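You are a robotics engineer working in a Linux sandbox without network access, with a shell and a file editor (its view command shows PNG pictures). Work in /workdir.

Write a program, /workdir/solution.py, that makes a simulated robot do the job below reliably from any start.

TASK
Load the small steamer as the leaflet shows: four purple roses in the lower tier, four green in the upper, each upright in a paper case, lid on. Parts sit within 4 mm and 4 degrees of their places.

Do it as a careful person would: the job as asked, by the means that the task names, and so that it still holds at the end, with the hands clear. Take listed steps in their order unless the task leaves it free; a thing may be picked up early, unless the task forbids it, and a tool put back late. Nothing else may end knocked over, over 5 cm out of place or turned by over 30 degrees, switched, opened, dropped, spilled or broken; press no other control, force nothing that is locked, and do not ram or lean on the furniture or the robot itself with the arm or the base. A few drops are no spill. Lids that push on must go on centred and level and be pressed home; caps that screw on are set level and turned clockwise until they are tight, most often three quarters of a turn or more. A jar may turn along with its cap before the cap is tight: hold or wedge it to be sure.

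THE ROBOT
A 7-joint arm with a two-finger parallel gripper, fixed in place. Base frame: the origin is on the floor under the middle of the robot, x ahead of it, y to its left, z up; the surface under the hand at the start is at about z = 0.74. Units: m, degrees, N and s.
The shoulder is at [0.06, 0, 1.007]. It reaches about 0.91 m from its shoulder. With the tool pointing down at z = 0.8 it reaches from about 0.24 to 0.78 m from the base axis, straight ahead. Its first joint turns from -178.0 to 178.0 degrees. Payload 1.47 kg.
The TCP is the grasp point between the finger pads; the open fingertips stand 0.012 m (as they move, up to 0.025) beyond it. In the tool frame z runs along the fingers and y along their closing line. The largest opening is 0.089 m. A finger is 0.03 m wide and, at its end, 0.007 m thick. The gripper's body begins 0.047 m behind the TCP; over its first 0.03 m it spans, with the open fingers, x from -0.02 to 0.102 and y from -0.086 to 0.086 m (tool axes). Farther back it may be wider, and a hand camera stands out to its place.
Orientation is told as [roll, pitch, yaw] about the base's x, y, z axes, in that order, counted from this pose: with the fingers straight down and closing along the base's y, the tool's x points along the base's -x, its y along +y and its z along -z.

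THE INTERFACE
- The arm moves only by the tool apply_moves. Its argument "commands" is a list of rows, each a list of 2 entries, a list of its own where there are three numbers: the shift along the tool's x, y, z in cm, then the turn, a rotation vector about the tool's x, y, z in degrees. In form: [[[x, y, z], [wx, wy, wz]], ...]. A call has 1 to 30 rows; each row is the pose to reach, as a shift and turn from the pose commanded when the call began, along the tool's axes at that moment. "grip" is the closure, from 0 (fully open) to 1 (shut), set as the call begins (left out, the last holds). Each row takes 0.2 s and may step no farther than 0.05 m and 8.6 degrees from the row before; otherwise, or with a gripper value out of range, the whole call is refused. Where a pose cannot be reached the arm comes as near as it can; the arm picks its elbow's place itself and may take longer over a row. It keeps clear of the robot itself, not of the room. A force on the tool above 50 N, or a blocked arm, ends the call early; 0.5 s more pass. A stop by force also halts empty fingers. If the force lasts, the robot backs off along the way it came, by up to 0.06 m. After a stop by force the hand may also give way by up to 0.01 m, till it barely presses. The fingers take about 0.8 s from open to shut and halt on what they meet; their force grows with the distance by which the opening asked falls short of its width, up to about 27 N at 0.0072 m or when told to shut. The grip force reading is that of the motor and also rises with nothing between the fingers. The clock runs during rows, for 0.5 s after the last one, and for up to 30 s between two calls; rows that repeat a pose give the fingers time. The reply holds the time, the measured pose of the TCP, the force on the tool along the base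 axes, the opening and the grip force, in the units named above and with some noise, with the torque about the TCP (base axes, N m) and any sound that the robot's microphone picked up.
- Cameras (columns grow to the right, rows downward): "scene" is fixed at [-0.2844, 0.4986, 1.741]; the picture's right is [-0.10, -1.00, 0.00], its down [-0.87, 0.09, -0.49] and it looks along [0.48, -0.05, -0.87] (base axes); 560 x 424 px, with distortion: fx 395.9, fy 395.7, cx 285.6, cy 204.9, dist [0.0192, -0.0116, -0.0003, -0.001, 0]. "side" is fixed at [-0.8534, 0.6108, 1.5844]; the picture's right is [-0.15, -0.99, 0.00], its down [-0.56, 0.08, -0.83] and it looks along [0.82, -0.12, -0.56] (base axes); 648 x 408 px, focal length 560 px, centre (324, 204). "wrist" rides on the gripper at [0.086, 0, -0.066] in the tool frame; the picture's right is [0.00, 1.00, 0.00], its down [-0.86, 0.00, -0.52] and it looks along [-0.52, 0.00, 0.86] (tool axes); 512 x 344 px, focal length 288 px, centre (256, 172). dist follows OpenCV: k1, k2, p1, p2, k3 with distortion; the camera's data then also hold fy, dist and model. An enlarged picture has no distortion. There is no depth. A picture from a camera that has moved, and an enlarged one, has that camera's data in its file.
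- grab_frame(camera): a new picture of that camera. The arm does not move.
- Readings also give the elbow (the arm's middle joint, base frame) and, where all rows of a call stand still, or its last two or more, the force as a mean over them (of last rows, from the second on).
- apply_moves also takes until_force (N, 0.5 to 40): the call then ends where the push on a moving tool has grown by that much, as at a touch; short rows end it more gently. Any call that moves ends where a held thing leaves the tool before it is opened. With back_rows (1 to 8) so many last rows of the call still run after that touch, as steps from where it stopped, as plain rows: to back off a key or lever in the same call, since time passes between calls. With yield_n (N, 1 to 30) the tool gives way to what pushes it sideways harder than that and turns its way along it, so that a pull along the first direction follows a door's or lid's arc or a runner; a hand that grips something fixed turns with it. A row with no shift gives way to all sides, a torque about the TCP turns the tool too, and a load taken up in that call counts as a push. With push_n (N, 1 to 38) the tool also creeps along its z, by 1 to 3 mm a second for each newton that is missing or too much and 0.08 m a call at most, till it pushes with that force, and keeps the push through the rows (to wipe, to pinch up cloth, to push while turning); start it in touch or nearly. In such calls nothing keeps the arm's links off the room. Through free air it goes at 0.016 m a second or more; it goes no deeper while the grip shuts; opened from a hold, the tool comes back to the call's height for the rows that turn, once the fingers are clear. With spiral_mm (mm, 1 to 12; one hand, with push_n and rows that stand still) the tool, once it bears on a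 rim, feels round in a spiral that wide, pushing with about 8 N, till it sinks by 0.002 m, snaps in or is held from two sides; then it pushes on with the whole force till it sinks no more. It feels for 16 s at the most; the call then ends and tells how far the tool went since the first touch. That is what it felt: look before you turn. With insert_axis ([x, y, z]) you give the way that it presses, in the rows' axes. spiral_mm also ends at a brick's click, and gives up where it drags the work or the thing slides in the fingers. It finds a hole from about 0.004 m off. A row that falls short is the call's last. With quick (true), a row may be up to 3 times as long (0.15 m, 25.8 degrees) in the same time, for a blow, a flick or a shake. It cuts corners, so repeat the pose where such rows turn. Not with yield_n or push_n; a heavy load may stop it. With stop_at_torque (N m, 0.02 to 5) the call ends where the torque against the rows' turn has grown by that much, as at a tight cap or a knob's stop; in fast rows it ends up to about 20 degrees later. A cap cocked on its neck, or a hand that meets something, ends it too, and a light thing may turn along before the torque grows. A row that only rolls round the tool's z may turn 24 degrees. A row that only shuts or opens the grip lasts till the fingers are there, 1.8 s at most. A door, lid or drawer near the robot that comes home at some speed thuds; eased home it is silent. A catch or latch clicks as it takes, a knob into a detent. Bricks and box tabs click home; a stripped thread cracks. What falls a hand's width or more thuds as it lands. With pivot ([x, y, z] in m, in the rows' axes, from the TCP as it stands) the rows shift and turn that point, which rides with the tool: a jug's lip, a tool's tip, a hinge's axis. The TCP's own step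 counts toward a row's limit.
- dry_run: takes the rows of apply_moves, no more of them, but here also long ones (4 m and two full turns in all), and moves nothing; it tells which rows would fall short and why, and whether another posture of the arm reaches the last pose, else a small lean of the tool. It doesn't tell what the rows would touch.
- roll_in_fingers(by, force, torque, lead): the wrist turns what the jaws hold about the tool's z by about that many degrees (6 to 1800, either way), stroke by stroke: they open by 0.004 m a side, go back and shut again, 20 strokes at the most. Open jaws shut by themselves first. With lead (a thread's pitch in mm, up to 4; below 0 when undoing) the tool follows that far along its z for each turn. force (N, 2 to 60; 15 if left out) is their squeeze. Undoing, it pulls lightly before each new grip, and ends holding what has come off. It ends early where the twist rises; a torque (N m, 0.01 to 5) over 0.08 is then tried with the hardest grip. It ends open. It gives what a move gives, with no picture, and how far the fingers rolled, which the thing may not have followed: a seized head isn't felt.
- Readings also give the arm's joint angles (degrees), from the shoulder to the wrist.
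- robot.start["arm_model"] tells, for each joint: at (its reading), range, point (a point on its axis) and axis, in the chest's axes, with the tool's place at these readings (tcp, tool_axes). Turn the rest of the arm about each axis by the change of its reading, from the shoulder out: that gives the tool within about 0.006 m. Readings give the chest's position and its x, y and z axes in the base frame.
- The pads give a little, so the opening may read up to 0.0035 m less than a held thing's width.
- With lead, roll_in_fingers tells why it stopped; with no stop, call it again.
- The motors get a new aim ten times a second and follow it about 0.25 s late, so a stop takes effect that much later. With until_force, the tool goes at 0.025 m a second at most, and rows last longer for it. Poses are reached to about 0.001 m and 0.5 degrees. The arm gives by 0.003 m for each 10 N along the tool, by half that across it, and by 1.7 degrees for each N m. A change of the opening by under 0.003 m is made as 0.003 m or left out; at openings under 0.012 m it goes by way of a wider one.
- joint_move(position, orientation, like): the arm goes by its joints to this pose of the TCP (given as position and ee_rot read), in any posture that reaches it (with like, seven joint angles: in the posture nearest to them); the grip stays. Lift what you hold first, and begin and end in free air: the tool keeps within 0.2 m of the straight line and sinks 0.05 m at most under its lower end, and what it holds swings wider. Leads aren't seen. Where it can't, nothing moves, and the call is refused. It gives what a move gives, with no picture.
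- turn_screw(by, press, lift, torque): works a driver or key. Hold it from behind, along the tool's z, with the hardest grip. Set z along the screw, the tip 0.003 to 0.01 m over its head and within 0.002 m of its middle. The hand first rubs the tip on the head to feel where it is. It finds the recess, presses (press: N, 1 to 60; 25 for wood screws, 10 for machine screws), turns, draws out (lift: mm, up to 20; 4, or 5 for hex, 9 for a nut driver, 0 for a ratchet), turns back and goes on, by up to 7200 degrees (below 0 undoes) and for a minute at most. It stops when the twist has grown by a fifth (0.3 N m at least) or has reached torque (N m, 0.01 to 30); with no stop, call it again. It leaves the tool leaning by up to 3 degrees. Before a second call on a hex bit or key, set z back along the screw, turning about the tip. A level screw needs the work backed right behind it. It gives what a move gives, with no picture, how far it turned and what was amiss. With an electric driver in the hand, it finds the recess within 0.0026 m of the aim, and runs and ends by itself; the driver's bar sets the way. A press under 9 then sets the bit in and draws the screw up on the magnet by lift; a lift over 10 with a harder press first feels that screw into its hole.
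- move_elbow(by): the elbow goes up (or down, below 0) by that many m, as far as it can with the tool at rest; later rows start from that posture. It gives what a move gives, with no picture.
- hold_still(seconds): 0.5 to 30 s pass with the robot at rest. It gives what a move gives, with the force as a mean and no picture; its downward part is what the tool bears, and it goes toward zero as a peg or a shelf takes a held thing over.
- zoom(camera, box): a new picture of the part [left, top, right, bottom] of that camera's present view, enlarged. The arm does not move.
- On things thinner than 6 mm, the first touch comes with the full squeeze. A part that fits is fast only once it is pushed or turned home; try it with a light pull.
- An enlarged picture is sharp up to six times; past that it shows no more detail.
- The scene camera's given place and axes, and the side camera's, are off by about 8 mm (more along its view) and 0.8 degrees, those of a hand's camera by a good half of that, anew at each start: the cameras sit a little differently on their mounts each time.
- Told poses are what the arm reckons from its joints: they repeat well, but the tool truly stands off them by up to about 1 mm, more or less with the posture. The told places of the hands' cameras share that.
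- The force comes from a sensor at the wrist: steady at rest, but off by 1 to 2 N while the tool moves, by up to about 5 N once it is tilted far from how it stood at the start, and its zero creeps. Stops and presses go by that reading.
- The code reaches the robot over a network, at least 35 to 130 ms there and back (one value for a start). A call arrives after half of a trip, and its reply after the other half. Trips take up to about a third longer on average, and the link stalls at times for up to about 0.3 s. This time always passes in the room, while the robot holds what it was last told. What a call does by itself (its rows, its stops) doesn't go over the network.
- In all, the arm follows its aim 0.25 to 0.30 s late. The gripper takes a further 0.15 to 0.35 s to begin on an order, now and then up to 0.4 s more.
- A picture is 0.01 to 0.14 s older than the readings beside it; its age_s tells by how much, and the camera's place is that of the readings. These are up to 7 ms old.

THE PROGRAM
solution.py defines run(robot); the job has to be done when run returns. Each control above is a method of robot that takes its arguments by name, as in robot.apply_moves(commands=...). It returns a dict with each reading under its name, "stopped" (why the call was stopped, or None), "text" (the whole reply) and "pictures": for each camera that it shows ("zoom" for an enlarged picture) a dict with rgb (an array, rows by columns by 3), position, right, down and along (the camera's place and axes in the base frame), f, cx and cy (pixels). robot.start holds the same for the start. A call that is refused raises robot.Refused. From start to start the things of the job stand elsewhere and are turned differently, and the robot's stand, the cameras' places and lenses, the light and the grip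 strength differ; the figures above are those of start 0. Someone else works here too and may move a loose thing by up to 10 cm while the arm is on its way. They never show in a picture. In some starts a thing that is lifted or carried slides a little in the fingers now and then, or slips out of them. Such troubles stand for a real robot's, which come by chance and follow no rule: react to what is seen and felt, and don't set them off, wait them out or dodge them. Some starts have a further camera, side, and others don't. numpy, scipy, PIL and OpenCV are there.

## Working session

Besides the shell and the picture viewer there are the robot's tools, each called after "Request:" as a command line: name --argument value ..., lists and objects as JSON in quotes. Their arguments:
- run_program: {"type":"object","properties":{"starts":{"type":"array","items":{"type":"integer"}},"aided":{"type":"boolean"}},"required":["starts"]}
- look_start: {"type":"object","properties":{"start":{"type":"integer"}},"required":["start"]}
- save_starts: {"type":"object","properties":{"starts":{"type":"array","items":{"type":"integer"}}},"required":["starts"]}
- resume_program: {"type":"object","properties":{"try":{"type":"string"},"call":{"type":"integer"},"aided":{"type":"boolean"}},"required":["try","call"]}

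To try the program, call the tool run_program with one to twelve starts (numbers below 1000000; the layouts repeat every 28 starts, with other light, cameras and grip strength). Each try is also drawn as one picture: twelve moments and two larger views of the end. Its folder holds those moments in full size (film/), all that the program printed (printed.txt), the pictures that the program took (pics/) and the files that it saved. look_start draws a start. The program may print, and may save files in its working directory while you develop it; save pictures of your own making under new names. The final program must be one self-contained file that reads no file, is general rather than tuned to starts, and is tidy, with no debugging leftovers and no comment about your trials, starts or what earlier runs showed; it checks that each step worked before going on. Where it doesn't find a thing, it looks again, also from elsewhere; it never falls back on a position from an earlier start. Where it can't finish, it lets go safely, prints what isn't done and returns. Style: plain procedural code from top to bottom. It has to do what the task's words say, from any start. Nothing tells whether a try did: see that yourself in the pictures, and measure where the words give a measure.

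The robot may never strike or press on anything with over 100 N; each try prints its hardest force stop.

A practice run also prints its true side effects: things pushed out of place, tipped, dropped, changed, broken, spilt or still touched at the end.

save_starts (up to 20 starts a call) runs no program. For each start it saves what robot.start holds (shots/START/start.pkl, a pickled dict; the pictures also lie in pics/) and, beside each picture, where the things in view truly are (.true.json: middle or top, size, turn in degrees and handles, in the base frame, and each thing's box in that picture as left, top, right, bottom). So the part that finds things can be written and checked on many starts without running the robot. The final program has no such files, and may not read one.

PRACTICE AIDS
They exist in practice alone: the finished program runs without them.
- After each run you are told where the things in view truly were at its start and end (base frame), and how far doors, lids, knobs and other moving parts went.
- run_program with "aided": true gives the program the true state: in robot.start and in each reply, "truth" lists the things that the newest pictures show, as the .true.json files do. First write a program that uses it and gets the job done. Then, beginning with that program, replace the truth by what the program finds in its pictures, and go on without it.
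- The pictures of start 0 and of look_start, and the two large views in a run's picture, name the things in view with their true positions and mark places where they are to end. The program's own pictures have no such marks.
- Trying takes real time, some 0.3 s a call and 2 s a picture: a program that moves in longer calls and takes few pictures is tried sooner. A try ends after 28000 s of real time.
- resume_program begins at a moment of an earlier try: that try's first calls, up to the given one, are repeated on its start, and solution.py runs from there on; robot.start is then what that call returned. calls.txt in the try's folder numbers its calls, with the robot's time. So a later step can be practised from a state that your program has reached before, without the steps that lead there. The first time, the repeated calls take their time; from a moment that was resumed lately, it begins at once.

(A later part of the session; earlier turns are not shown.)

```bash
cd /workdir; cat src/c_sq.py src/d_plan.py
```

```text
# ---------------------------------------------------------------- pan, tiers and lid

def square_edges(half, z, length):
    """The four sides of a square, each in two halves, as pairs of end points."""
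    return [carry_points(pose([0, 0, z], yaw), [[half, 0, 0], [half, way * length, 0]])
            for yaw in (0, 90, 180, 270) for way in (1, -1)]


@lru_cache
def edges_of(kind):
    if kind == "lid":
        ribs = [carry_points(pose([0, 0, 0], yaw), [[0.022, 0.022, 0.043], [0.068, 0.068, 0.020]])
                for yaw in (0, 90, 180, 270)]
        return np.array(square_edges(0.087, 0.0135, 0.08) + square_edges(0.0725, 0.0175, 0.068) + ribs)
    top = HEIGHT[kind] - 0.001
    bar = [[[0.114, 0, 0], [0.114, way * 0.025, 0]] for way in (1, -1)]
    bar += [[[0.104, y, 0], [0.112, y, 0]] for y in (-0.028, 0.028)]
    handles = [carry_points(pose([0, 0, top - 0.015], yaw), edge) for yaw in (0, 180) for edge in bar]
    return np.array(square_edges(WALL_IN, top, 0.075) + square_edges(WALL_OUT, top, 0.075)
                    + square_edges(WALL_IN, top - 0.057, 0.07) + handles)


def edge_strength(view, poses, edges, blur):
    """For each pose and edge, the mean step in brightness across that edge in the picture."""
    if blur not in view:
        view[blur] = cv2.GaussianBlur(view["grey"], (0, 0), blur)
    ends = project(view, np.array([carry_points(matrix, edges) for matrix in poses]))
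    along = ends[:, :, 1:] - ends[:, :, :1]
    points = ends[:, :, :1] + along * np.linspace(0, 1, 16)[:, None]
    across = along[..., ::-1] * [1, -1] / np.linalg.norm(along, axis=-1, keepdims=True) * max(0.6, blur)
    steps = sample(view[blur], points + across) - sample(view[blur], points - across)
    return abs((np.clip(steps, -0.4, 0.4) * (sample(view["free"], points) > 0.99)).mean(-1))


def edge_scores(views, kind, poses, blur=0.5):
    return np.mean([np.sqrt(edge_strength(view, poses, edges_of(kind), blur)).mean(1) for view in views], 0)


def fit_edges(views, kind, guess, search, depth=0.0):
    """Shift and turn a pose until the thing's edges lie on those in the pictures."""
    sight = between(guess, pose(eye(views[0])))[:3, 3]
    ways = [(np.array([1, 0, 0]), 0, search), (np.array([0, 1, 0]), 0, search), (np.zeros(3), 600, search)]
    if depth:
        ways.append((sight / sight[2], 0, depth))
    for share, blur in ((1, 1.2), (0.7, 0.8), (0.5, 0.5), (0.15, 0.5)):
        for shift, yaw, span in ways:
            poses = [guess @ pose(shift * by, yaw * by) for by in np.linspace(-span, span, 41) * share]
            scores = edge_scores(views, kind, poses, blur)
            guess = poses[scores.argmax()]
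    return {"kind": kind, "pose": guess, "score": scores.max()}


def prominence(views, kind, matrix):
    """By how much a thing's edges fit better at a pose than anywhere one hole's spacing off it."""
    scores = edge_scores(views, kind, [matrix @ pose([x, y, 0]) for x, y in product((0, -0.024, 0.024), repeat=2)])
    return scores[0] - scores[1:].max()


def square_spots(view, z, half):
    """Poses at which four straight edges form a square on the level z."""
    step, found = 0.002, []
    reach = round(half / step)
    for yaw in range(0, 90, 4):
        plane = pose(aim_point(view, z), yaw)
        grey = cv2.GaussianBlur(flatten(view, view["grey"], plane, 0.4, step), (0, 0), 0.7)
        free = flatten(view, view["free"], plane, 0.4, step)
        score = 0
        for across, box, axis in (((1, 0), (1, 2 * reach - 5), 1), ((0, 1), (2 * reach - 5, 1), 0)):
            slope = np.clip(cv2.Sobel(grey, -1, *across) / 8, -0.06, 0.06) / 0.06 * free
            line = np.sqrt(maximum_filter(abs(cv2.blur(slope, box)), 3, axes=axis))
            score = score + np.roll(line, reach, axis) + np.roll(line, -reach, axis)
        found += [{"pose": plane @ pose(spot), "score": value} for value, spot in peaks(score / 4, step, 0.05, 0.55, 5)]
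    return [spot["pose"] for spot in strongest(found, 0.02)[:6]]


def find_holes(view, tier, search):
    """The holes of a tier's floor that show near their places: their indices and pixels."""
    step, size = 0.0005, round(search / 0.0005)
    plane = tier @ pose(UP * HOLE_LEVEL)
    grey = cv2.GaussianBlur(flatten(view, view["grey"], plane, 0.09, step), (0, 0), 6)
    xx, yy, xy = (cv2.Sobel(grey, -1, *order) * 9 for order in ((2, 0), (0, 2), (1, 1)))
    blobs = np.sqrt(np.maximum(xx * yy - xy ** 2, 0))
    free = cv2.erode(flatten(view, view["free"], plane, 0.09, step), np.ones((13, 13), np.uint8))
    indices, spots = [], []
    for index, hole in enumerate(HOLES):
        column, row = np.round(hole[:2] / step).astype(int) + len(grey) // 2
        offset, strength = summit(blobs[row - size:row + size + 1, column - size:column + size + 1])
        if strength > 0.04 and abs(offset).max() < size - 1 and free[row + round(offset[1]), column + round(offset[0])] > 0.99:
            indices.append(index)
            spots.append(hole + [*(offset * step), 0])
    return np.array(indices, int), project(view, carry_points(tier, np.reshape(spots, (-1, 3))))


def nudged(matrix, change):
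    return matrix @ pose(change[:3]) @ turn(np.degrees(change[3:]))


def fit_holes(view, guess, level=True):
    """A tier's pose from its holes, with the number of holes that agree as its score."""
    free = np.array([1, 1, 0, 0, 0, 1]) if level else np.ones(6)
    for search in (0.011, 0.006, 0.003):
        indices, pixels = find_holes(view, guess, search)
        if len(indices) < 6:
            return {"kind": "tier", "pose": guess, "score": 0}
        scale = view["f"] / np.linalg.norm(eye(view) - guess[:3, 3]) * 0.0003

        def misses(change):
            return (project(view, carry_points(nudged(guess, change * free), HOLES[indices])) - pixels).ravel() / scale

        result = least_squares(misses, np.zeros(6), loss="cauchy", f_scale=search / 0.003, x_scale=0.001)
        guess = nudged(guess, result.x * free)
    return {"kind": "tier", "pose": guess, "score": int((np.hypot(*result.fun.reshape(-1, 2).T) < 2.5).sum())}


def find_vessels(view):
    """The pan and the empty tiers that stand on the table: a tier has holes in its floor, the pan none."""
    found = []
    for spot in square_spots(view, TABLE + 0.065, 0.084):
        pan, tier = (max((fit_edges([view], kind, spot @ pose(-UP * 0.065, yaw), 0.014) for yaw in (0, 90)),
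                         key=lambda thing: thing["score"]) for kind in ("pan", "tier"))
        holes = fit_holes(view, tier["pose"], level=False)["score"]
        in_sight = sample(view["free"], project(view, carry_points(pan["pose"], HOLES))).mean()
        if holes >= 20 and tier["score"] > 0.27:
            found.append(tier)
        elif holes < 12 and in_sight > 0.8 and pan["score"] > 0.3:
            found.append(pan)
    return strongest(found, 0.15)


def find_lid(view, z=TABLE):
    """Lids on the level z: a dark knob with a square rim round it."""
    step, found = 0.002, []
    plane = pose(aim_point(view, z + KNOB))
    grey = flatten(view, view["grey"], plane, 0.4, step)
    dark = np.clip(state.white.mean() - cv2.dilate(grey, np.ones((5, 5), np.uint8)), 0, 1.2)
    score = (cv2.GaussianBlur(dark, (0, 0), 3) - cv2.GaussianBlur(dark, (0, 0), 9))
    score *= cv2.erode(flatten(view, view["free"], plane, 0.4, step), np.ones((11, 11), np.uint8))
    for _, spot in peaks(score, step, 0.05, 0.15, 8):
        poses = [plane @ pose(spot + [x, y, -KNOB], yaw)
                 for x, y, yaw in product((-0.004, 0, 0.004), (-0.004, 0, 0.004), range(0, 90, 3))]
        found.append(fit_edges([view], "lid", poses[edge_scores([view], "lid", poses, 1.2).argmax()], 0.006))
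    return strongest([lid for lid in found if lid["score"] > 0.26], 0.15)


def fit_mount(sightings, tier):
    """Fit the camera's true place on the hand to sightings of one tier's holes.

    Gives the tier's pose and the typical miss in pixels.
    """
    def unpack(values):
        state.mount = nudged(np.eye(4), values[:6])
        return tier @ pose([values[6], values[7], 0], np.degrees(values[8]))

    def misses(values):
        holes = carry_points(unpack(values), HOLES)
        return np.concatenate([(project(view, holes[indices]) - pixels).ravel() / 2
                               for view, indices, pixels in sightings] + [values[:3] / 0.008, values[3:6] / 0.01])

    result = least_squares(misses, np.zeros(9), loss="soft_l1", x_scale=0.001)
    return unpack(result.x), 2 * np.median(abs(result.fun))


# ---------------------------------------------------------------- reach and room

def to_polar(tool):
    """A hand pose as bearing, radius, height, heading (counted from outward) and lean."""
    place, heading = tool[:3, 3], yaw_of(tool @ FLIP)
    lean = Rotation.from_matrix((pose(place, -heading) @ tool @ FLIP)[:3, :3]).as_rotvec(degrees=True)
    return np.array([bearing(place), radius(place), place[2], wrap(heading - bearing(place)), *lean])


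def from_polar(values):
    return pose(polar(*values[:3]), values[0] + values[3]) @ turn(values[4:]) @ FLIP


def wrist(tool):
    """The wrist's distance from the shoulder, and by how many degrees it is bent."""
    along = tool[:3, 2]
    flange = tool[:3, 3] - 0.2468 * along - SHOULDER
    out = flange - (flange @ along) * along
    out /= np.linalg.norm(out)
    centre = flange - 0.076 * out
    distance = np.linalg.norm(centre)
    elbow = np.arccos(min(1, (distance ** 2 + 0.3512 ** 2 - 0.2977 ** 2) / (2 * distance * 0.3512)))
    slope = np.arccos(centre[2] / distance) + elbow + np.radians(12.75)
    forearm = np.append(centre[:2] / np.linalg.norm(centre[:2]) * np.sin(slope), np.cos(slope))
    return distance, np.degrees(np.arctan2(forearm @ out, forearm @ along))


def within_reach(tool, pivot=None):
    """The pose, leaned outward about a pivot (or the TCP) as far as it takes to reach it."""
    place = tool[:3, 3] if pivot is None else pivot
    axis = np.cross(place - SHOULDER, UP) / radius(place)
    for lean in np.arange(0, 50, 0.25):
        leaned = pose(place) @ turn(axis * lean) @ pose(-place) @ tool
        if wrist(leaned)[0] <= REACH:
            break
    return leaned


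@lru_cache(maxsize=64)
def hand_points(gap):
    """Points on the edges of the fingers and of the gripper's body, in the tool frame."""
    linkage = gap / 2 + 0.042
    boxes = finger_boxes(gap) + [((-0.02, 0.02), (-linkage, linkage), (-0.047, -0.09))]
    for side in (1, -1):
        boxes += [((0.02, 0.06), (0, side * 0.04), (-0.047, -0.077)), ((0.06, 0.102), (0, side * 0.04), (-0.047, -0.12)),
                  ((-0.04, 0.06), (0, side * 0.05), (-0.077, -0.15)), ((-0.05, 0.05), (0, side * 0.05), (-0.15, -0.25))]
    points = []
    for box in boxes:
        grid = np.array(list(product(*(np.linspace(*ends, int(abs(ends[1] - ends[0]) / 0.005) + 2) for ends in box))))
        points.append(grid[sum(np.isin(grid[:, k], box[k]) for k in range(3)) >= 2])
    return np.concatenate(points)


def distance_to(thing, points):
    """How close the points come to a thing, taken as solid from its top down."""
    x, y, z = carry_points(np.linalg.inv(thing["pose"]), points).T
    x, y, above = abs(x), abs(y), z - HEIGHT[thing["kind"]]
    if thing["kind"] in WIDTH:
        return np.maximum(np.hypot(x, y) - WIDTH[thing["kind"]] / 2, above).min()
    ring = np.maximum(x, y)
    if thing["kind"] == "lid":
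        return np.maximum(ring - 0.088, z - np.interp(ring, [0.02, 0.022, 0.0725], [0.071, 0.048, 0.02])).min()
    wall = np.maximum(np.maximum(WALL_IN - ring, ring - WALL_OUT), above)
    handles = np.max([abs(x - 0.1) - 0.015, y - 0.028, above + 0.012], 0)
    return min(wall.min(), handles.min())


def strain(tool, gap, things):
    """What it costs to have the hand at that pose; inf where it is out of reach or has no room."""
    distance, bend = wrist(tool)
    heading = to_polar(tool)[3]
    if distance > REACH or abs(heading) > 151 or bend < (3 if abs(heading) < 3 else 16):
        return np.inf
    points = carry_points(tool, hand_points(gap))
    room = 0.02
    for thing in things:
        low = points[points[:, 2] < thing["pose"][2, 3] + HEIGHT[thing["kind"]] + room]
        if len(low) and apart(thing["pose"], tool) < 0.3:
            room = min(room, distance_to(thing, low))
        if room < 0.0015:
            return np.inf
    return 0.01 / room + (heading / 120) ** 2 + max(0, 25 - bend) / 10 + max(0, distance - 0.628) * 100


def round_grips(kind):
    """The ways to hold a case or a rose, as (cost, the tool's pose in the thing's frame)."""
    grips = []
    for tilt, aside in product((0, 5, 10, 15, 20, 26, 32, 38, 44, 50), (-0.009, -0.005, 0, 0.004, 0.008)):
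        height = max(0.005 if kind == "case" else 0.009, 0.0045 + (aside + 0.015) * np.sin(np.radians(tilt)))
        off_middle = aside + (0.0145 - height) * np.sin(np.radians(tilt))
        if height < 0.0105 and abs(off_middle) < 0.0088:
            tool = hand_pose(UP * height, 0, tilt) @ pose([-aside, 0, -fingertip(WIDTH[kind])])
            grips.append(((tilt / 30) ** 2 + 0.5 * (tilt < 10) + (off_middle / 0.007) ** 2, tool))
    return grips


def best_heading(spot, grip, gap, things):
    """The cheapest hand pose that holds a round thing on the spot by that grip, as (cost, pose)."""
    place = spot[:3, 3]
    tools = [pose(place, bearing(place) + heading) @ grip for heading in range(-150, 151, 6)]
    return min(((strain(tool, gap, things), tool) for tool in tools), key=lambda option: option[0])
```

```bash
cd /workdir; cat src/e_move.py
```

```text
# ---------------------------------------------------------------- moving

def note(reply):
    state.tool = pose(reply["position"])
    state.tool[:3, :3] = Rotation.from_euler("xyz", reply["ee_rot"], degrees=True).as_matrix() * [-1, 1, -1]
    state.gap, state.squeeze, state.joints = reply["finger_gap"], reply["grip_force"], reply["joint angles"]
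    return reply["stopped"]


def step_between(first, second):
    """The shift (m) and the turn (degrees) from one pose to another, in the first one's axes."""
    step = between(first, second)
    return step[:3, 3], Rotation.from_matrix(step[:3, :3]).as_rotvec(degrees=True)


def miss(target):
    """How far the tool is from a pose, in m and in degrees."""
    return [np.linalg.norm(part) for part in step_between(state.tool, target)]


def send(poses, gap=None, **options):
    """Run rows counted from the measured pose, which takes out any steady lag of the arm."""
    if gap is not None:
        options["grip"] = float(np.clip(1 - gap / OPEN, 0, 1))
    steps = [step_between(state.tool, target) for target in poses]
    rows = [[(100 * shift).tolist(), twist.tolist()] for shift, twist in steps]
    return note(state.robot.apply_moves(commands=rows, **options))


def set_gap(gap):
    send([state.tool], gap)


def glide(start, end, **options):
    """Go between two polar poses, easing in and out. Gives the reason if the arm stopped early."""
    def along(share):
        return within_reach(from_polar(start + (end - start) * share))

    marks = [along(share) for share in np.linspace(0, 1, 9)]
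    length, angle = 8 * np.linalg.norm([step_between(*pair) for pair in zip(marks, marks[1:])], axis=2).max(0)
    gain = 0.005 if state.held else 0.012
    count = int(max(1.6 * length / 0.046, 1.6 * angle / 8, np.sqrt(5 * length / gain))) + 1
    if count > 29:
        middle = (start + end) / 2
        return glide(start, middle, **options) or glide(middle, end, **options)
    shares = (1 - np.cos(np.linspace(0, np.pi, count + 1)[1:])) / 2
    return send([along(share) for share in [*shares, 1]], **options)


def move(target, **options):
    """Go straight to a pose. With until_force, tells whether the hand touched something on the way."""
    for _ in range(4):
        stopped = glide(to_polar(state.tool), to_polar(target), **options)
        distance, angle = miss(within_reach(target))
        if not stopped and distance < 0.006 and angle < 3:
            return False
        if stopped and "left the tool" in stopped:
            check_hold()
        elif stopped and "as was asked" in stopped:
            return True
        elif stopped:
            raise Trouble("the arm was " + stopped)
    raise Trouble("the arm does not get to its goal")


def settle(target):
    """Go to a pose as exactly as the arm can."""
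    for _ in range(3):
        distance, angle = miss(within_reach(target))
        if distance > 0.0009 or angle > 0.6:
            move(target)


def lower(target, force=4.0):
    """Go down to a pose, feeling for contact. Gives the height that was left at a touch."""
    if move(shifted(target, UP * 0.003), until_force=force) or move(target, until_force=force):
        return state.tool[2, 3] - target[2, 3]
    return 0.0


def raised(tool, level):
    """The pose, lifted so that the hand and what it holds are no lower than a level."""
    points = hand_points(round(state.gap, 2))
    if state.held:
        points = np.vstack([points, carry_points(state.held["grasp"], outline_of(state.held["kind"]))])
    lifted = tool
    for _ in range(2):
        lifted = shifted(lifted, UP * max(0, level - carry_points(within_reach(lifted), points)[:, 2].min()))
    return lifted


def safe_level():
    return max([TABLE + HEIGHT["tier"]] + [part["pose"][2, 3] + HEIGHT[part["kind"]] for part in state.stack]) + 0.025


def rise():
    above = raised(state.tool, safe_level())
    if miss(above)[0] > 0.004:
        move(above)


def travel(target, gap=None):
    """Go up, across and down to a pose; the fingers take the given opening on the way across."""
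    rise()
    above = raised(target, safe_level())
    move(above, gap=gap)
    if abs(state.joints[2]) > 35:
        note(state.robot.move_elbow(by=0.3))
    if above[2, 3] > target[2, 3] + 0.001:
        move(target)


def take_posture():
    """Go high above the table and bring the arm into its plain posture, camera outward."""
    move(raised(state.tool, 1.06))
    angle = bearing(state.tool[:3, 3])
    note(state.robot.joint_move(position=polar(angle, 0.48, 1.08).tolist(), orientation=[0, 0, float(wrap(angle + 180))],
                                like=[float(angle), 0, 0, 100, 0, 80, 0]))


# ---------------------------------------------------------------- looking

def look():
    picture = state.robot.grab_frame(camera="wrist")["pictures"]["wrist"]
    return make_view(picture, state.tool, state.gap)


def look_at(point, heading=0, distance=0.27, tilt=31):
    """Aim the camera at a point, leaning the hand as the arm's reach demands, and take a picture."""
    for lean in range(tilt, -10, -3):
        tool = hand_pose(point, bearing(point) + heading, lean) @ pose(-distance * CAMERA_AXIS - CAMERA_PLACE)
        tool = within_reach(tool, point)
        if wrist(tool)[1] > 25:
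            break
    travel(raised(tool, safe_level()), OPEN)
    return look()


def covers(big, thing):
    """Whether a thing's middle is within the outline of the pan, a tier or the lid."""
    return abs(between(big["pose"], thing["pose"])[:2, 3]).max() < 0.095


def take_stock(view, kinds):
    """Enter the things of these kinds that the picture shows on the table."""
    found = find_vessels(view) if {"pan", "tier"} & set(kinds) else []
    found += find_lid(view) if "lid" in kinds else []
    found += [thing for kind in WIDTH if kind in kinds for thing in find_round(view, kind)]
    for thing in found:
        big = thing["kind"] not in WIDTH
        rivals = [other for other in state.things if (other["kind"] not in WIDTH) == big
                  and apart(thing["pose"], other["pose"]) < (0.15 if big else 0.035)]
        hidden = any(covers(other, thing) for other in state.stack + state.things
                     if other["kind"] not in WIDTH and not any(other is rival for rival in rivals))
        if not hidden and not (big and any(rival["score"] > thing["score"] for rival in rivals)):
            forget(*rivals, *(other for other in state.things if big and covers(thing, other)))
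            state.things.append(thing)
            state.seen.append(thing["pose"])


def forget(*things):
    state.things = [other for other in state.things if not any(other is thing for thing in things)]


def known(kind):
    return [thing for thing in state.things if thing["kind"] == kind]


def search(wanted):
    """Look over the table, from each thing seen on to its neighbours, until so many of each kind are known."""
    def complete():
        return all(len(known(kind)) >= count for kind, count in wanted.items())

    for offset, (distance, tilt, spacing) in product((0, 0.5), ((0.53, 31, 20), (0.64, 40, 22), (0.47, 12, 36))):
        angles = bearing(state.tool[:3, 3]) + np.arange(-7 + offset, 8) * spacing
        stops = [hand_pose(polar(angle, distance, 1.08 - 0.06 * offset), angle, tilt) for angle in angles if abs(angle) < 125]
        while not complete():
            nearby = [k for k, stop in enumerate(stops) if min((apart(stop, seen) for seen in state.seen), default=0) < 0.25]
            if not nearby:
                break
            travel(stops.pop(min(nearby, key=lambda k: apart(stops[k], state.tool))), OPEN)
            view = look()
            state.shades.append(view["colour"][view["grey"] > np.median(view["grey"])][::50])
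            state.white = np.median(np.concatenate(state.shades), 0)
            take_stock(view, [kind for kind in HEIGHT if kind in WIDTH or kind in wanted])
    return complete()


def locate(kind):
    """The nearest thing of that kind on the table, searched for if none is known."""
    if not search({kind: 1}):
        raise Trouble("no " + NAMES[kind] + " is to be seen")
    return min(known(kind), key=lambda thing: radius(thing["pose"][:3, 3]))


def measure(thing):
    """Find the exact pose of the pan, a tier or the lid from two close views."""
    kind, middle = thing["kind"], thing["pose"][:3, 3] + UP * 0.03
    views = [look_at(middle, heading, tilt=25) for heading in (-45, 45)]
    seen = fit_edges(views, kind, fit_edges(views, kind, thing["pose"], 0.012)["pose"], 0.006)
    print("measure", kind, round(seen["score"], 2), round(prominence(views, kind, seen["pose"]), 3), between(thing["pose"], seen["pose"])[:3, 3] * 1000)
    if prominence(views, kind, seen["pose"]) < (0.1 if kind == "pan" else 0.06):
        raise lost(thing, "is not where it was")
    thing["pose"] = seen["pose"]


def lost(thing, how):
    """Strike a thing off, to be looked for again where it was. Gives the trouble to raise."""
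    forget(thing)
    state.doubts.append(thing)
    return Trouble(f"the {NAMES[thing['kind']]} {how}")


def look_again(thing):
    """Renew what is known of the table round the place where a thing was."""
    forget(*(other for other in state.things if other["kind"] in WIDTH and apart(other["pose"], thing["pose"]) < 0.08))
    view = look_at(np.append(thing["pose"][:2, 3], TABLE), distance=0.3 if thing["kind"] in WIDTH else 0.42)
    take_stock(view, {*WIDTH, thing["kind"]})


def calibrate():
    """Work out how the camera truly sits on the hand, from a tier seen from several sides."""
    tier, sightings, error = locate("tier")["pose"], [], np.inf
    for place in ((0, 0.33, 31), (45, 0.27, 25), (90, 0.24, 12), (0, 0.22, 15), (-45, 0.27, 25), (-90, 0.24, 12)):
        view = look_at(tier[:3, 3] + UP * FLOOR, *place)
        seen = fit_holes(view, fit_edges([view], "tier", tier, 0.015)["pose"], level=False)
        if seen["score"] >= 20:
            sightings.append((view, *find_holes(view, seen["pose"], 0.003)))
            tier, error = fit_mount(sightings, tier)
    state.things = []
    if len(sightings) < 4 or error > 1:
        state.mount = np.eye(4)
        raise Trouble("the pictures of the tier do not agree")
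```

```bash
cd /workdir; cat src/f_job.py
```

```text
# ---------------------------------------------------------------- handling

def others(*things):
    """Everything that the hand has to keep clear of, but for these things."""
    return [other for other in state.things + state.stack + state.inside if not any(other is thing for thing in things)]


def held_pose():
    return state.tool @ state.held["grasp"]


def check_hold(view=None):
    """Make sure that the thing taken up is still between the fingers."""
    if not state.held:
        return
    kind = state.held["kind"]
    if kind == "case":
        holding = state.gap > 0.053 or match_round(view or look(), kind, held_pose(), 0.012)["score"] > MATCH
    elif kind in WIDTH:
        holding = colour_map(view or look(), kind, held_pose() @ pose(UP * ROSE_MIDDLE), 0.01, 0.001).max() > 0.6
    else:
        holding = state.gap > {"tier": 0.0012, "lid": 0.015}[kind]
    if not holding:
        thing, state.held = {"kind": kind, "pose": held_pose()}, None
        raise lost(thing, "is not in the hand")


def check_seat_in_hand(view):
    """Make sure that the held case or rose sits as it was taken, and take in a small offset."""
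    check_hold(view)
    seen = match_round(view, state.held["kind"], held_pose(), 0.012)
    print("hand", round(seen["score"], 2), between(held_pose(), seen["pose"])[:2, 3] * 1000, round(slant_of(state.held["grasp"])), file=_out)
    if seen["score"] < MATCH or apart(seen["pose"], held_pose()) > 0.003:
        raise Trouble("the " + NAMES[seen["kind"]] + " has slid in the fingers")
    return (seen["pose"] - held_pose())[:3, 3] * (1 if seen["kind"] == "case" else 0.5)


def grasp(thing, tool, grip):
    """Go down round a thing and close the fingers on it."""
    settle(shifted(tool, UP * (state.tool[2, 3] - tool[2, 3])))
    if lower(tool) > 0.002:
        raise lost(thing, "does not fit between the fingers")
    set_gap(CLOSED[thing["kind"]])
    state.held = {"kind": thing["kind"], "grasp": np.linalg.inv(grip), "from": thing["pose"]}
    state.inside = [other for other in state.inside if other is not thing]
    forget(thing)


def release():
    set_gap(LOOSE[state.held["kind"]])
    state.held = None
    rise()


def put_down(tool):
    """Set what is held down gently, with the hand at this pose."""
    travel(shifted(tool, UP * 0.04))
    lower(tool)
    thing = {"kind": state.held["kind"], "pose": held_pose(), "score": 0.0}
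    release()
    if thing["pose"][2, 3] < TABLE + 0.02:
        state.things.append(dict(thing, pose=pose([*thing["pose"][:2, 3], TABLE], yaw_of(thing["pose"]))))


# ---------------------------------------------------------------- tiers and lid

def square_grips(kind):
    """The ways to hold a tier (by a plain wall) or the lid (by its knob), as (cost, tool in its frame)."""
    if kind == "lid":
        return [((tilt / 25) ** 2, hand_pose(UP * 0.052, heading, tilt) @ pose([0, 0, -fingertip(0.03)]))
                for heading, tilt in product(range(0, 360, 15), (0, 8, 15, 22))]
    wall = (WALL_IN + WALL_OUT) / 2
    return [((tilt / 25) ** 2, hand_pose([0, side * wall, HEIGHT[kind] - 0.005], heading, tilt))
            for side, heading, tilt in product((1, -1), (0, 180), (0, 8, 15, 22, 30, 38, 45))]


def leaned_on_wall(tier, grip):
    """The pinch on a tier's wall, leaned across that wall as far as the arm's reach demands."""
    for lean in sorted(range(-25, 26), key=abs):
        tool = tier @ pose(grip[:3, 3]) @ turn([lean, 0, 0]) @ pose(-grip[:3, 3]) @ grip
        if wrist(tool)[0] < REACH - 0.005:
            break
    return tool


def plan_square(thing, seat):
    """The best grip, the hand's pose for taking the thing, and the seat as the thing is to be turned."""
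    kind, plans = thing["kind"], []
    for cost, grip in square_grips(kind):
        tool = within_reach(thing["pose"] @ grip) if kind == "lid" else leaned_on_wall(thing["pose"], grip)
        cost += (step_between(thing["pose"] @ grip, tool)[1] ** 2).sum() / 50
        cost += strain(tool, LOOSE[kind], [other for other in others(thing) if not covers(thing, other)])
        for yaw in range(0, 360, 90 if kind == "lid" else 180):
            turned = seat @ pose([0, 0, 0], yaw)
            plans.append((cost + strain(turned @ grip, LOOSE[kind], []), grip, tool, turned))
    cost, *plan = min(plans, key=lambda plan: plan[0])
    if cost == np.inf:
        raise Trouble("there is no way to take the " + kind)
    return plan


def take_square(thing, seat):
    """Pick up a tier or the lid. Gives the seat, turned as suits the grip."""
    kind = thing["kind"]
    grip, tool, seat = plan_square(thing, seat)
    travel(shifted(tool, UP * 0.055), LOOSE[kind])
    view = look()
    seen = fit_holes(view, thing["pose"]) if kind == "tier" else fit_edges([view], kind, thing["pose"], 0.006)
    print("hover", kind, round(seen["score"], 2), round(prominence([view], kind, seen["pose"]), 3), between(thing["pose"], seen["pose"])[:3, 3] * 1000)
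    plain = seen["score"] >= 15 if kind == "tier" else prominence([view], kind, seen["pose"]) > 0.05
    if not plain or deviation(thing["pose"], seen["pose"]) > 0.005:
        raise lost(thing, "has moved")
    grasp(thing, seen["pose"] @ between(thing["pose"], tool) if kind == "tier" else tool, grip)
    move(shifted(state.tool, UP * 0.03))
    check_hold()
    return seat


def measure_in_hand():
    """See how the tier or the lid now sits in the fingers: a tier may slide, the lid also turns with its knob."""
    view, expected = look(), held_pose()
    check_hold()
    if state.held["kind"] == "tier":
        seen = fit_holes(view, expected, level=False)
        actual = seen["pose"] if seen["score"] >= 8 and deviation(expected, seen["pose"]) > 0.005 else expected
    else:
        turned = [expected @ pose([0, 0, 0], yaw) for yaw in np.arange(-15, 15.1, 0.5)]
        seen = fit_edges([view], "lid", turned[edge_scores([view], "lid", turned, 1.2).argmax()], 0.004, 0.01)
        actual = pose(expected[:3, 3] + (seen["pose"] - expected)[:3, 3] * [0.7, 0.7, 1], yaw_of(seen["pose"]))
        print("lid in hand", round(prominence([view], "lid", seen["pose"]), 3))
        if prominence([view], "lid", seen["pose"]) < 0.04 or apart(expected, seen["pose"]) > 0.005:
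            raise Trouble("the lid has slid in the fingers")
    print("in hand", round(seen["score"], 2), step_between(expected, seen["pose"])[0] * 1000, step_between(expected, seen["pose"])[1], round(deviation(expected, seen["pose"]) * 1000, 1))
    state.held["grasp"] = between(state.tool, actual)


def seat_square(seat):
    """Carry the held tier or lid to its seat and set it in."""
    travel(shifted(seat, UP * 0.03) @ np.linalg.inv(state.held["grasp"]))
    measure_in_hand()
    tool = seat @ np.linalg.inv(state.held["grasp"])
    if state.held["kind"] == "tier":
        # The hand springs toward the tier's middle as the weight comes off it.
        tool = shifted(tool, (tool - seat)[:3, 3] * [0.008, 0.008, 0])
    settle(shifted(tool, UP * 0.016))
    left = lower(shifted(tool, -UP * 0.001), 5)
    print("left", round(left * 1000, 1))
    if left > 0.0075:
        raise Trouble("something is in the way on the steamer")
    release()


def measure_on_steamer(kind, seat):
    """The pose of the tier or lid that has been set on its seat."""
    if kind == "tier":
        seen = fit_holes(look_at(seat[:3, 3] + UP * FLOOR, distance=0.22), seat, level=False)
        plain = seen["score"] >= 20
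    else:
        views = [look_at(seat[:3, 3] + UP * 0.02, heading, tilt=25) for heading in (-45, 45)]
        seen = fit_edges(views, kind, seat, 0.008, 0.012)
        plain = prominence(views, kind, seen["pose"]) > 0.04
        print("lid on", round(prominence(views, kind, seen["pose"]), 3))
    print("seated", kind, round(seen["score"], 2), step_between(seat, seen["pose"])[0] * 1000, step_between(seat, seen["pose"])[1], "world", (seen["pose"] - seat)[:2, 3] * 1000, "from pan", (seen["pose"] - state.stack[0]["pose"])[:2, 3] * 1000)
    if not plain:
        raise lost(seen, "is not on the steamer")
    return seen


def stack_on(thing):
    """Set a tier or the lid on the steamer, and set it anew until it sits level and true."""
    pan, top = state.stack[0], state.stack[-1]
    seat = shifted(top["pose"], UP * (HEIGHT[top["kind"]] - NESTING) + (pan["pose"] - top["pose"])[:3, 3] * [0.5, 0.5, 0])
    measure(thing)
    for _ in range(4):
        seat = take_square(thing, seat)
        seat_square(seat)
        thing = measure_on_steamer(thing["kind"], seat)
        level = pose([*thing["pose"][:2, 3], seat[2, 3]], yaw_of(thing["pose"]))
        if deviation(level, thing["pose"]) < 0.0035 and apart(level, seat) < 0.003:
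            state.stack.append(dict(thing, pose=level, offset=(level - pan["pose"])[:3, 3] * [1, 1, 0]))
            state.inside, state.corrections = [], 0
            return
        seat = shifted(seat, 0.03 * thing["pose"][:3, 2] * [1, 1, 0])
    raise Trouble("the " + thing["kind"] + " does not sit right")


def stack_lower_tier():
    state.things, state.stack = state.things + state.stack, []
    tier, pan = locate("tier"), locate("pan")
    measure(pan)
    forget(pan)
    state.stack = [pan]
    stack_on(tier)


def cover(kind):
    """Set the upper tier or the lid on the filled tier."""
    thing = locate(kind)
    inspect()
    stack_on(thing)


# ---------------------------------------------------------------- cases and roses

def inspect():
    """Look into the top tier: where it stands, and what stands in it."""
    tier = state.stack[-1]
    view = look_at(tier["pose"][:3, 3] + UP * FLOOR, distance=0.22)
    seen = fit_holes(view, tier["pose"])
    if seen["score"] < 8:
        raise Trouble("the tier is not where it was")
    tier["pose"] = seen["pose"]
    state.inside = find_inside(view, tier["pose"])


def slots():
    """The four places in the top tier, the farthest first, half way between its middle and the pan's."""
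    tier = state.stack[-1]
    middle = shifted(tier["pose"], -tier["offset"] / 2)
    places = [middle @ pose([x, y, FLOOR]) for x, y in product((SLOT, -SLOT), repeat=2)]
    return sorted(places, key=lambda place: -radius(place[:3, 3]))


def standing_at(spot, kind):
    """The thing of that kind which stands at a place in the tier, if any."""
    return next((thing for thing in state.inside if thing["kind"] == kind and apart(thing["pose"], spot) < 0.025), None)


def release_spot(kind, spot, grip):
    """Where a thing is let go: a rose a little above its case, so that the fingers clear the rim."""
    lowest = carry_points(grip, hand_points(0.04))[:, 2].min()
    return spot if kind == "case" or spot[2, 3] == TABLE else shifted(spot, UP * (HEIGHT["case"] + 0.001 - lowest))


def plan_round(things, spot):
    """Which of the things to bring to the spot, and how: (thing, grip, taking pose, placing pose), or None."""
    kind = things[0]["kind"]
    around = [other for other in others() if apart(other["pose"], spot) > 0.025 or other["kind"] not in WIDTH]
    endings = []
    for cost, grip in round_grips(kind):
        effort, tool = best_heading(release_spot(kind, spot, grip), grip, LOOSE[kind], around)
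        if effort < np.inf:
            endings.append((cost + effort, grip, tool))
    plans = []
    for thing, (cost, grip, placing) in product(things, endings):
        effort, taking = best_heading(thing["pose"], grip, WIDE[kind], others(thing))
        plans.append((cost + effort - 25 * radius(thing["pose"][:3, 3]), thing, grip, taking, placing))
    cost, *plan = min(plans, key=lambda plan: plan[0], default=[np.inf])
    return plan if cost < np.inf else None


def take_round(thing, grip, tool):
    kind = thing["kind"]
    travel(shifted(tool, UP * 0.045), WIDE[kind])
    seen = match_round(look(), kind, thing["pose"], 0.012)
    if seen["score"] < MATCH:
        raise lost(thing, "has moved")
    tool = shifted(tool, (seen["pose"] - thing["pose"])[:3, 3])
    thing["pose"] = seen["pose"]
    grasp(thing, tool, grip)
    move(shifted(state.tool, UP * 0.03))
    check_seat_in_hand(look())


def set_round(tool):
    """Carry the held case or rose over the tier, aim by the tier's holes and set it down."""
    tier = state.stack[-1]["pose"]
    spot = between(tier, tool @ state.held["grasp"])
    travel(raised(tool, safe_level()))
    view = look()
    offset = check_seat_in_hand(view)
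    seen = fit_holes(view, tier)
    if seen["score"] >= 8:
        tier = seen["pose"]
    tool = shifted(tool, (tier @ spot - tool @ state.held["grasp"])[:3, 3] - offset)
    settle(raised(tool, safe_level() - 0.018))
    if lower(tool, 3) > 0.012:
        raise Trouble("something is in the way in the tier")
    release()


def free_spot():
    """A clear place on the table, within easy reach, where something stood before."""
    spots = [pose([*seen[:2, 3], TABLE]) for seen in state.seen]
    ring = np.array([[0.03 * np.cos(angle), 0.03 * np.sin(angle), 0] for angle in np.arange(0, 6.3, 0.5)])
    return max(spots, key=lambda spot: min([0.05] + [distance_to(thing, carry_points(spot, ring)) for thing in others()])
               - 0.1 * abs(radius(spot[:3, 3]) - 0.55))


def move_to_table(things):
    """Set one of these things on a clear place of the table."""
    plan = plan_round(things, free_spot())
    if not plan:
        forget(*things)
        raise Trouble("there is no way to take the " + NAMES[things[0]["kind"]])
    take_round(*plan[:3])
    put_down(plan[3])


def bring(kind, spot):
    """Bring a case or a rose to a place in the tier, or else to where it can be taken by a grip that suits."""
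    locate(kind)
    plan = plan_round(known(kind), spot)
    if plan:
        take_round(*plan[:3])
        set_round(plan[3])
    else:
        move_to_table(known(kind))


def shift_case(case, rose, by):
    """Move a case in the tier a little, with the rose that may be in it."""
    state.corrections += 1
    around = others(case, rose)
    plans = [(*best_heading(case["pose"], grip, SNUG, around), cost, grip) for cost, grip in round_grips("case")]
    effort, tool, _, grip = min(plans, key=lambda plan: plan[0] + plan[2])
    if effort == np.inf:
        return drag_case(case, rose, by)
    travel(raised(tool, safe_level()), SNUG)
    seen = match_round(look(), "case", case["pose"], 0.005)
    if seen["score"] > MATCH:
        tool = shifted(tool, (seen["pose"] - case["pose"])[:3, 3])
    grasp(case, tool, grip)
    settle(shifted(tool, by + UP * 0.004))
    lower(shifted(tool, by), 3)
    release()


def drag_case(case, rose, by):
    """Slide a case that the fingers cannot get round: by its rose, or with the fingers inside it."""
    gap, depth = (LOOSE[rose["kind"]], HEIGHT["case"] + 0.001) if rose else (0.012, 0.008)
    spot, plans = pose([*(rose or case)["pose"][:2, 3], case["pose"][2, 3] + depth]), []
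    for tilt in range(0, 41, 8):
        grip = hand_pose([0, 0, 0.015 * np.sin(np.radians(tilt))], 0, tilt) @ pose([0.008 * (tilt > 10), 0, -fingertip(gap)])
        effort, tool = best_heading(spot, grip, gap, others(case, rose))
        plans.append((effort + (tilt / 15) ** 2, tool))
    effort, tool = min(plans, key=lambda plan: plan[0])
    if effort == np.inf:
        raise Trouble("there is no room to move a paper case in the tier")
    travel(raised(tool, safe_level()), gap)
    if lower(tool, 3) > 0.003:
        raise Trouble("something is in the way in the tier")
    if rose:
        set_gap(CLOSED[rose["kind"]])
        by = by + (case["pose"] - rose["pose"])[:3, 3] * [1, 1, 0]
    move(shifted(tool, by * (1 + (0.003 if rose else 0.005) / np.linalg.norm(by))))
    move(shifted(tool, by))
    set_gap(gap)
    rise()


def do_next_chore(colour):
    """Do what has to be done next in the top tier. Tells whether there was anything."""
    cases, roses = ([standing_at(spot, kind) for spot in slots()] for kind in ("case", colour))
    strays = [thing for thing in state.inside if not any(thing is placed for placed in cases + roses)]
    strays += [rose for case, rose in zip(cases, roses) if rose and not case]
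    if strays:
        move_to_table(strays[:1])
        return True
    tolerance = 0.0025 if state.corrections < 6 else 0.0034
    for spot, case, rose in zip(slots(), cases, roses):
        if case:
            errors = np.array([(thing["pose"] - spot)[:3, 3] * [1, 1, 0] for thing in (case, rose) if thing])
            if np.linalg.norm(errors, axis=1).max() > tolerance and np.linalg.norm(errors.mean(0)) > tolerance / 2:
                shift_case(case, rose, -errors.mean(0))
                return True
    for spot, case in zip(slots(), cases):
        if not case:
            bring("case", spot)
            return True
    for spot, case, rose in zip(slots(), cases, roses):
        if not rose:
            bring(colour, shifted(spot, 0.5 * (case["pose"] - spot)[:3, 3]))
            return True
    return False


def fill(colour):
    """Put four cases and then four roses into the top tier, and put right what stands amiss."""
    for _ in range(24):
        inspect()
        if not do_next_chore(colour):
            return
    raise Trouble("the tier does not get filled")


# ---------------------------------------------------------------- the job

def recover():
    """Put back what the hand holds, go up, and look again where something went amiss."""
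    if state.held:
        put_down(state.held["from"] @ np.linalg.inv(state.held["grasp"]))
    rise()
    if abs(state.joints[2]) > 70 or abs(state.joints[4]) > 100:
        take_posture()
    while state.doubts:
        look_again(state.doubts.pop())


def persist(step, *arguments):
    """Carry out a step, starting it anew when something goes wrong. Tells whether it worked."""
    for _ in range(12):
        try:
            recover()
            step(*arguments)
            return True
        except Trouble as trouble:
            print("Setback:", trouble)
    return False


def run(robot):
    vars(state).update(robot=robot, mount=np.eye(4), held=None, things=[], stack=[], inside=[],
                       seen=[], shades=[], doubts=[])
    note(robot.start)
    take_posture()
    steps = [("measuring the camera", calibrate), ("finding the things", search, ALL_THINGS),
             ("the lower tier", stack_lower_tier), ("the purple roses", fill, "purple"),
             ("the upper tier", cover, "tier"), ("the green roses", fill, "green"), ("the lid", cover, "lid")]
    while steps and persist(*steps[0][1:]):
        steps.pop(0)
    persist(take_posture)
    print("Not done: " + ", ".join(step[0] for step in steps) if steps else "The steamer is loaded.")
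```

```bash
cd /workdir; ls runs | tail -12; cat hook.py short.py show.py dev.py grips.py ed.py build.sh; d=$(ls -d runs/025*26*); echo $d; cat $d/printed.txt | head -80
```

```text
024_start11
024_start14
024_start15
024_start16
024_start17
024_start18
025_start19
025_start21
025_start24
025_start25
025_start26
025_start8


# ---- development only
import pickle as _pk, sys as _sys, time as _time
np.set_printoptions(precision=2, suppress=True, linewidth=200)
_log = []; _out = open('log.txt', 'w'); _dev = SimpleNamespace(clock=0, truth=None, t0=_time.time())
def _say(*a): print(f'[{_dev.clock:.0f}]', *a, file=_out, flush=True)
def _stack():
    f, n = _sys._getframe(2), []
    while f and f.f_code.co_name != 'run':
        if f.f_code.co_name[0] not in '_<' and f.f_code.co_name not in ('persist', 'glide', 'send'): n.append(f.f_code.co_name)
        f = f.f_back
    return '/'.join(n[::-1])
_note = note
def note(reply):
    _dev.clock = reply['clock']; _dev.reply = reply
    return _note(reply)
_send = send
def send(poses, gap=None, **o):
    r = _send(poses, gap, **o)
    _say(_stack(), len(poses), 'p', to_polar(state.tool)[[0, 3]].round(), (to_polar(state.tool)[1:3] * 1000).round(), 'err', ((state.tool - poses[-1])[:3, 3] * 1000).round(1), round(miss(poses[-1])[1], 1), 'gap', state.gap, state.squeeze, 'F', _dev.reply['ft_force'], 'q', np.round(state.joints).astype(int), r or '', _dev.reply.get('sound', _dev.reply.get('sounds', '')))
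    return r
def look():
    r = state.robot.grab_frame(camera="wrist"); p = r["pictures"]["wrist"]
    rec = dict(p, rgb=cv2.imencode('.png', np.asarray(p['rgb']))[1], tool=state.tool, gap=state.gap, truth=r.get('truth'), where=_stack(), clock=_dev.clock,
               state={k: v for k, v in vars(state).items() if k not in ('robot', 'shades')})
    _pk.dump(rec, open(f'view{len(_log):03d}.pkl', 'wb')); _say('VIEW', len(_log), rec['where']); _log.append(1)
    return make_view(p, state.tool, state.gap)
_inspect = inspect
def inspect():
    _inspect()
    print('inside', ' | '.join(' '.join(f"{t['kind'][0]}{t['score']:.2f} {((t['pose']-s)[:2,3]*1000).round(1)}" for t in state.inside if apart(t['pose'], s) < 0.025) for s in slots()), len(state.inside), file=_out, flush=True)
_release = release
def release():
    if _EXTRA and state.held['kind'] in WIDTH:
        k, P = state.held['kind'], held_pose(); S = min(slots(), key=lambda s: apart(s, P))
        a = match_round(look(), k, P, 0.008); set_gap(LOOSE[k]); P2 = P.copy()
        if k != 'case': P2[2, 3] = S[2, 3] + CASE_FLOOR
        b = match_round(look(), k, P2, 0.008)
        _say('RELEASE', k, 'model', ((P - S)[:3, 3] * 1000).round(1), f"before {a['score']:.2f}", ((a['pose'] - S)[:2, 3] * 1000).round(1), f"after {b['score']:.2f}", ((b['pose'] - S)[:2, 3] * 1000).round(1))
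        state.held = None; rise()
    else: _release()
_EXTRA = False
_print = print
def print(*a, **k):
    if 'file' not in k: _print(f'[{_dev.clock:.0f}]', *a, file=_out, flush=True); _print(f'[{_dev.clock:.0f}]', *a)
    else: _print(*a, **k)
_run = run
def run(robot):
    try: _run(robot)
    finally: print('end; real', round(_time.time() - _dev.t0), 'views', len(_log))

def fill(colour): pass
from dev import *
d=sys.argv[1]; ims=[]
for a in sys.argv[2:]:
    if a[0].isdigit() and '_' in a: d='runs/'+a; continue
    ims+=[pic(W(f'{d}/view{int(a):03d}.pkl'))] if a.isdigit() else [pic(v) for v in views(d,a)]
sheet(ims,4 if len(ims)>6 else 3,scale=1 if len(ims)<=12 else 0.75)
import glob,pickle,json,sys,time,numpy as np,cv2
src=''.join(open(f).read() for f in sorted(glob.glob('/workdir/src/*.py')))
exec(compile(src,'sol','exec'),globals())
np.set_printoptions(precision=2,suppress=True,linewidth=200)
def setm(m):
    state.mount=pose(m[:3])@turn(np.degrees(m[3:6]))
def V(f):
    c=pickle.load(open(f,'rb')); T=pose(c['tp']); T[:3,:3]=c['tR']
    v=make_view(c,T,c['gap']); v['truth']=c['truth']; v['rgb']=c['rgb']; v['name']=f; return v
def white(vs):
    state.white=np.median(np.concatenate([v['colour'][v['grey']>np.median(v['grey'])][::20] for v in vs]),0)
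def alltruth(vs):
    d={}
    for v in vs:
        for t in v['truth'] or []: d[(t['name'],*np.round(t['centre'],2))]=t
    return list(d.values())
KN={'case':'case','purple':'purple','green':'green','tier':'tier','pan':'pan'}
def old():
    for d in sorted(glob.glob('runs/009*')):
        state.mount=pickle.load(open(d+'/M.pk','rb')); vs=[V(f) for f in sorted(glob.glob(d+'/s*.pkl'))]; white(vs); yield d,vs
def W(f,restore=True):
    c=pickle.load(open(f,'rb')); c['rgb']=cv2.imdecode(c['rgb'],1)
    if restore: vars(state).update(c['state'])
    v=make_view(c,c['tool'],c['gap']); v.update(truth=c['truth'],rgb=c['rgb'],name=f,where=c['where'],st=c['state'],clock=c['clock']); return v
def views(d,pat=''):
    for f in sorted(glob.glob(d+'/view*.pkl')):
        if pat in pickle.load(open(f,'rb'))['where']: yield W(f)
def sheet(ims,cols=4,out='v/t.png',scale=1):
    ims=[np.ascontiguousarray(i) for i in ims]; ims+=[0*ims[0]]*(-len(ims)%cols)
    im=np.vstack([np.hstack(ims[i:i+cols]) for i in range(0,len(ims),cols)]); cv2.imwrite(out,cv2.resize(im,None,fx=scale,fy=scale,interpolation=cv2.INTER_AREA))
def pic(v,txt=''):
    im=v['rgb'][:,:,::-1].copy(); cv2.putText(im,v['name'][-7:-4]+' '+v['where'][-30:]+' '+txt,(2,12),0,0.45,(0,0,255),1); return im
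def draw(v,im,P,kind,col=(0,255,0)):
    if kind in WIDTH:
        a=np.linspace(0,6.28,30); r,z=(RIM_RADIUS,RIM_HEIGHT) if kind=='case' else (0.021,0.01)
        cv2.polylines(im,[np.round(project(v,carry_points(P,np.c_[r*np.cos(a),r*np.sin(a),0*a+z]))*16).astype(np.int32)],True,col,1,cv2.LINE_AA,4)
    else:
        for e in project(v,carry_points(P,edges_of(kind))): cv2.line(im,*[tuple(np.round(p*16).astype(int).clip(-30000,30000).tolist()) for p in e],col,1,cv2.LINE_AA,4)
    return im
import sys,re,glob
for d in sorted(sum((glob.glob(a) for a in sys.argv[1:]),[])):
    L=open(d+'/log.txt').read().split('\n'); print(d)
    for i,l in enumerate(L):
        if 'take_round/grasp/set_gap' in l:
            out=[]
            for m in L[i:i+16]:
                g=re.search(r'gap ([\d.]+) ([\d.]+) F',m)
                if 'release' in m: break
                if g: out.append(f"{float(g[1])*1000:.1f}/{g[2]}"+('!' if 'left the' in m else ''))
                if m.startswith('hand'): out.append('h'+re.sub(r'\s+',' ',m[4:]))
                if 'Setback' in m: out.append(m.split('Setback:')[1][-22:]); break
            s=' '.join(out)
            if '!' in s or 'the' in s or float(out[0].split('/')[1].rstrip('!'))>(8.5 if out[0]>'45' else 3) or out[0]<'45': print(' ',l.split()[0],s[:170])
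import re
def sub(f,a,b):
    f='/workdir/src/'+f+'.py'; s=open(f).read(); assert s.count(a)==1,(f,a,s.count(a)); open(f,'w').write(s.replace(a,b))
def fn(f,name,new):
    f='/workdir/src/'+f+'.py'; s=open(f).read(); m=re.search(r'^def '+name+r'\(.*?(?=^\n\n|\Z)',s,re.S|re.M); assert m,name
    rest=s[m.end():]
    open(f,'w').write(s[:m.start()]+(new.strip('\n')+'\n'+rest if new.strip() else rest[2:]))
#!/bin/bash
cd /workdir; cat src/*.py > solution.py; [ "$1" = clean ] || cat hook.py >> solution.py; python -m py_compile solution.py; wc -l solution.py
runs/025_start26
[75] measure pan 0.46 0.211 [ 0.21 -1.23  0.  ]
[85] measure tier 0.45 0.204 [-1.53 -3.17  0.  ]
[91] hover tier 37 0.052 [0.16 0.57 0.  ]
[108] in hand 17 [-1.58  1.78 -0.01] [ 1.12 -0.2  -0.18] 3.4
[112] left 0.0
[119] seated tier 44 [-0.98  0.42 -0.46] [ 0.39 -0.06 -0.22] world [ 0.46 -0.97] from pan [ 0.46 -0.97]
[447] Setback: the purple rose does not fit between the fingers
[465] Setback: the purple rose does not fit between the fingers
[483] Setback: the purple rose does not fit between the fingers
[502] Setback: the purple rose does not fit between the fingers
[521] Setback: the purple rose does not fit between the fingers
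[539] Setback: the purple rose does not fit between the fingers
[557] Setback: the purple rose does not fit between the fingers
[572] Setback: the purple rose does not fit between the fingers
[608] Setback: the purple rose does not fit between the fingers
[626] Setback: the purple rose does not fit between the fingers
[644] Setback: the purple rose does not fit between the fingers
[662] Setback: the purple rose does not fit between the fingers
[671] Not done: the purple roses, the upper tier, the green roses, the lid
[671] end; real 779 views 89
```

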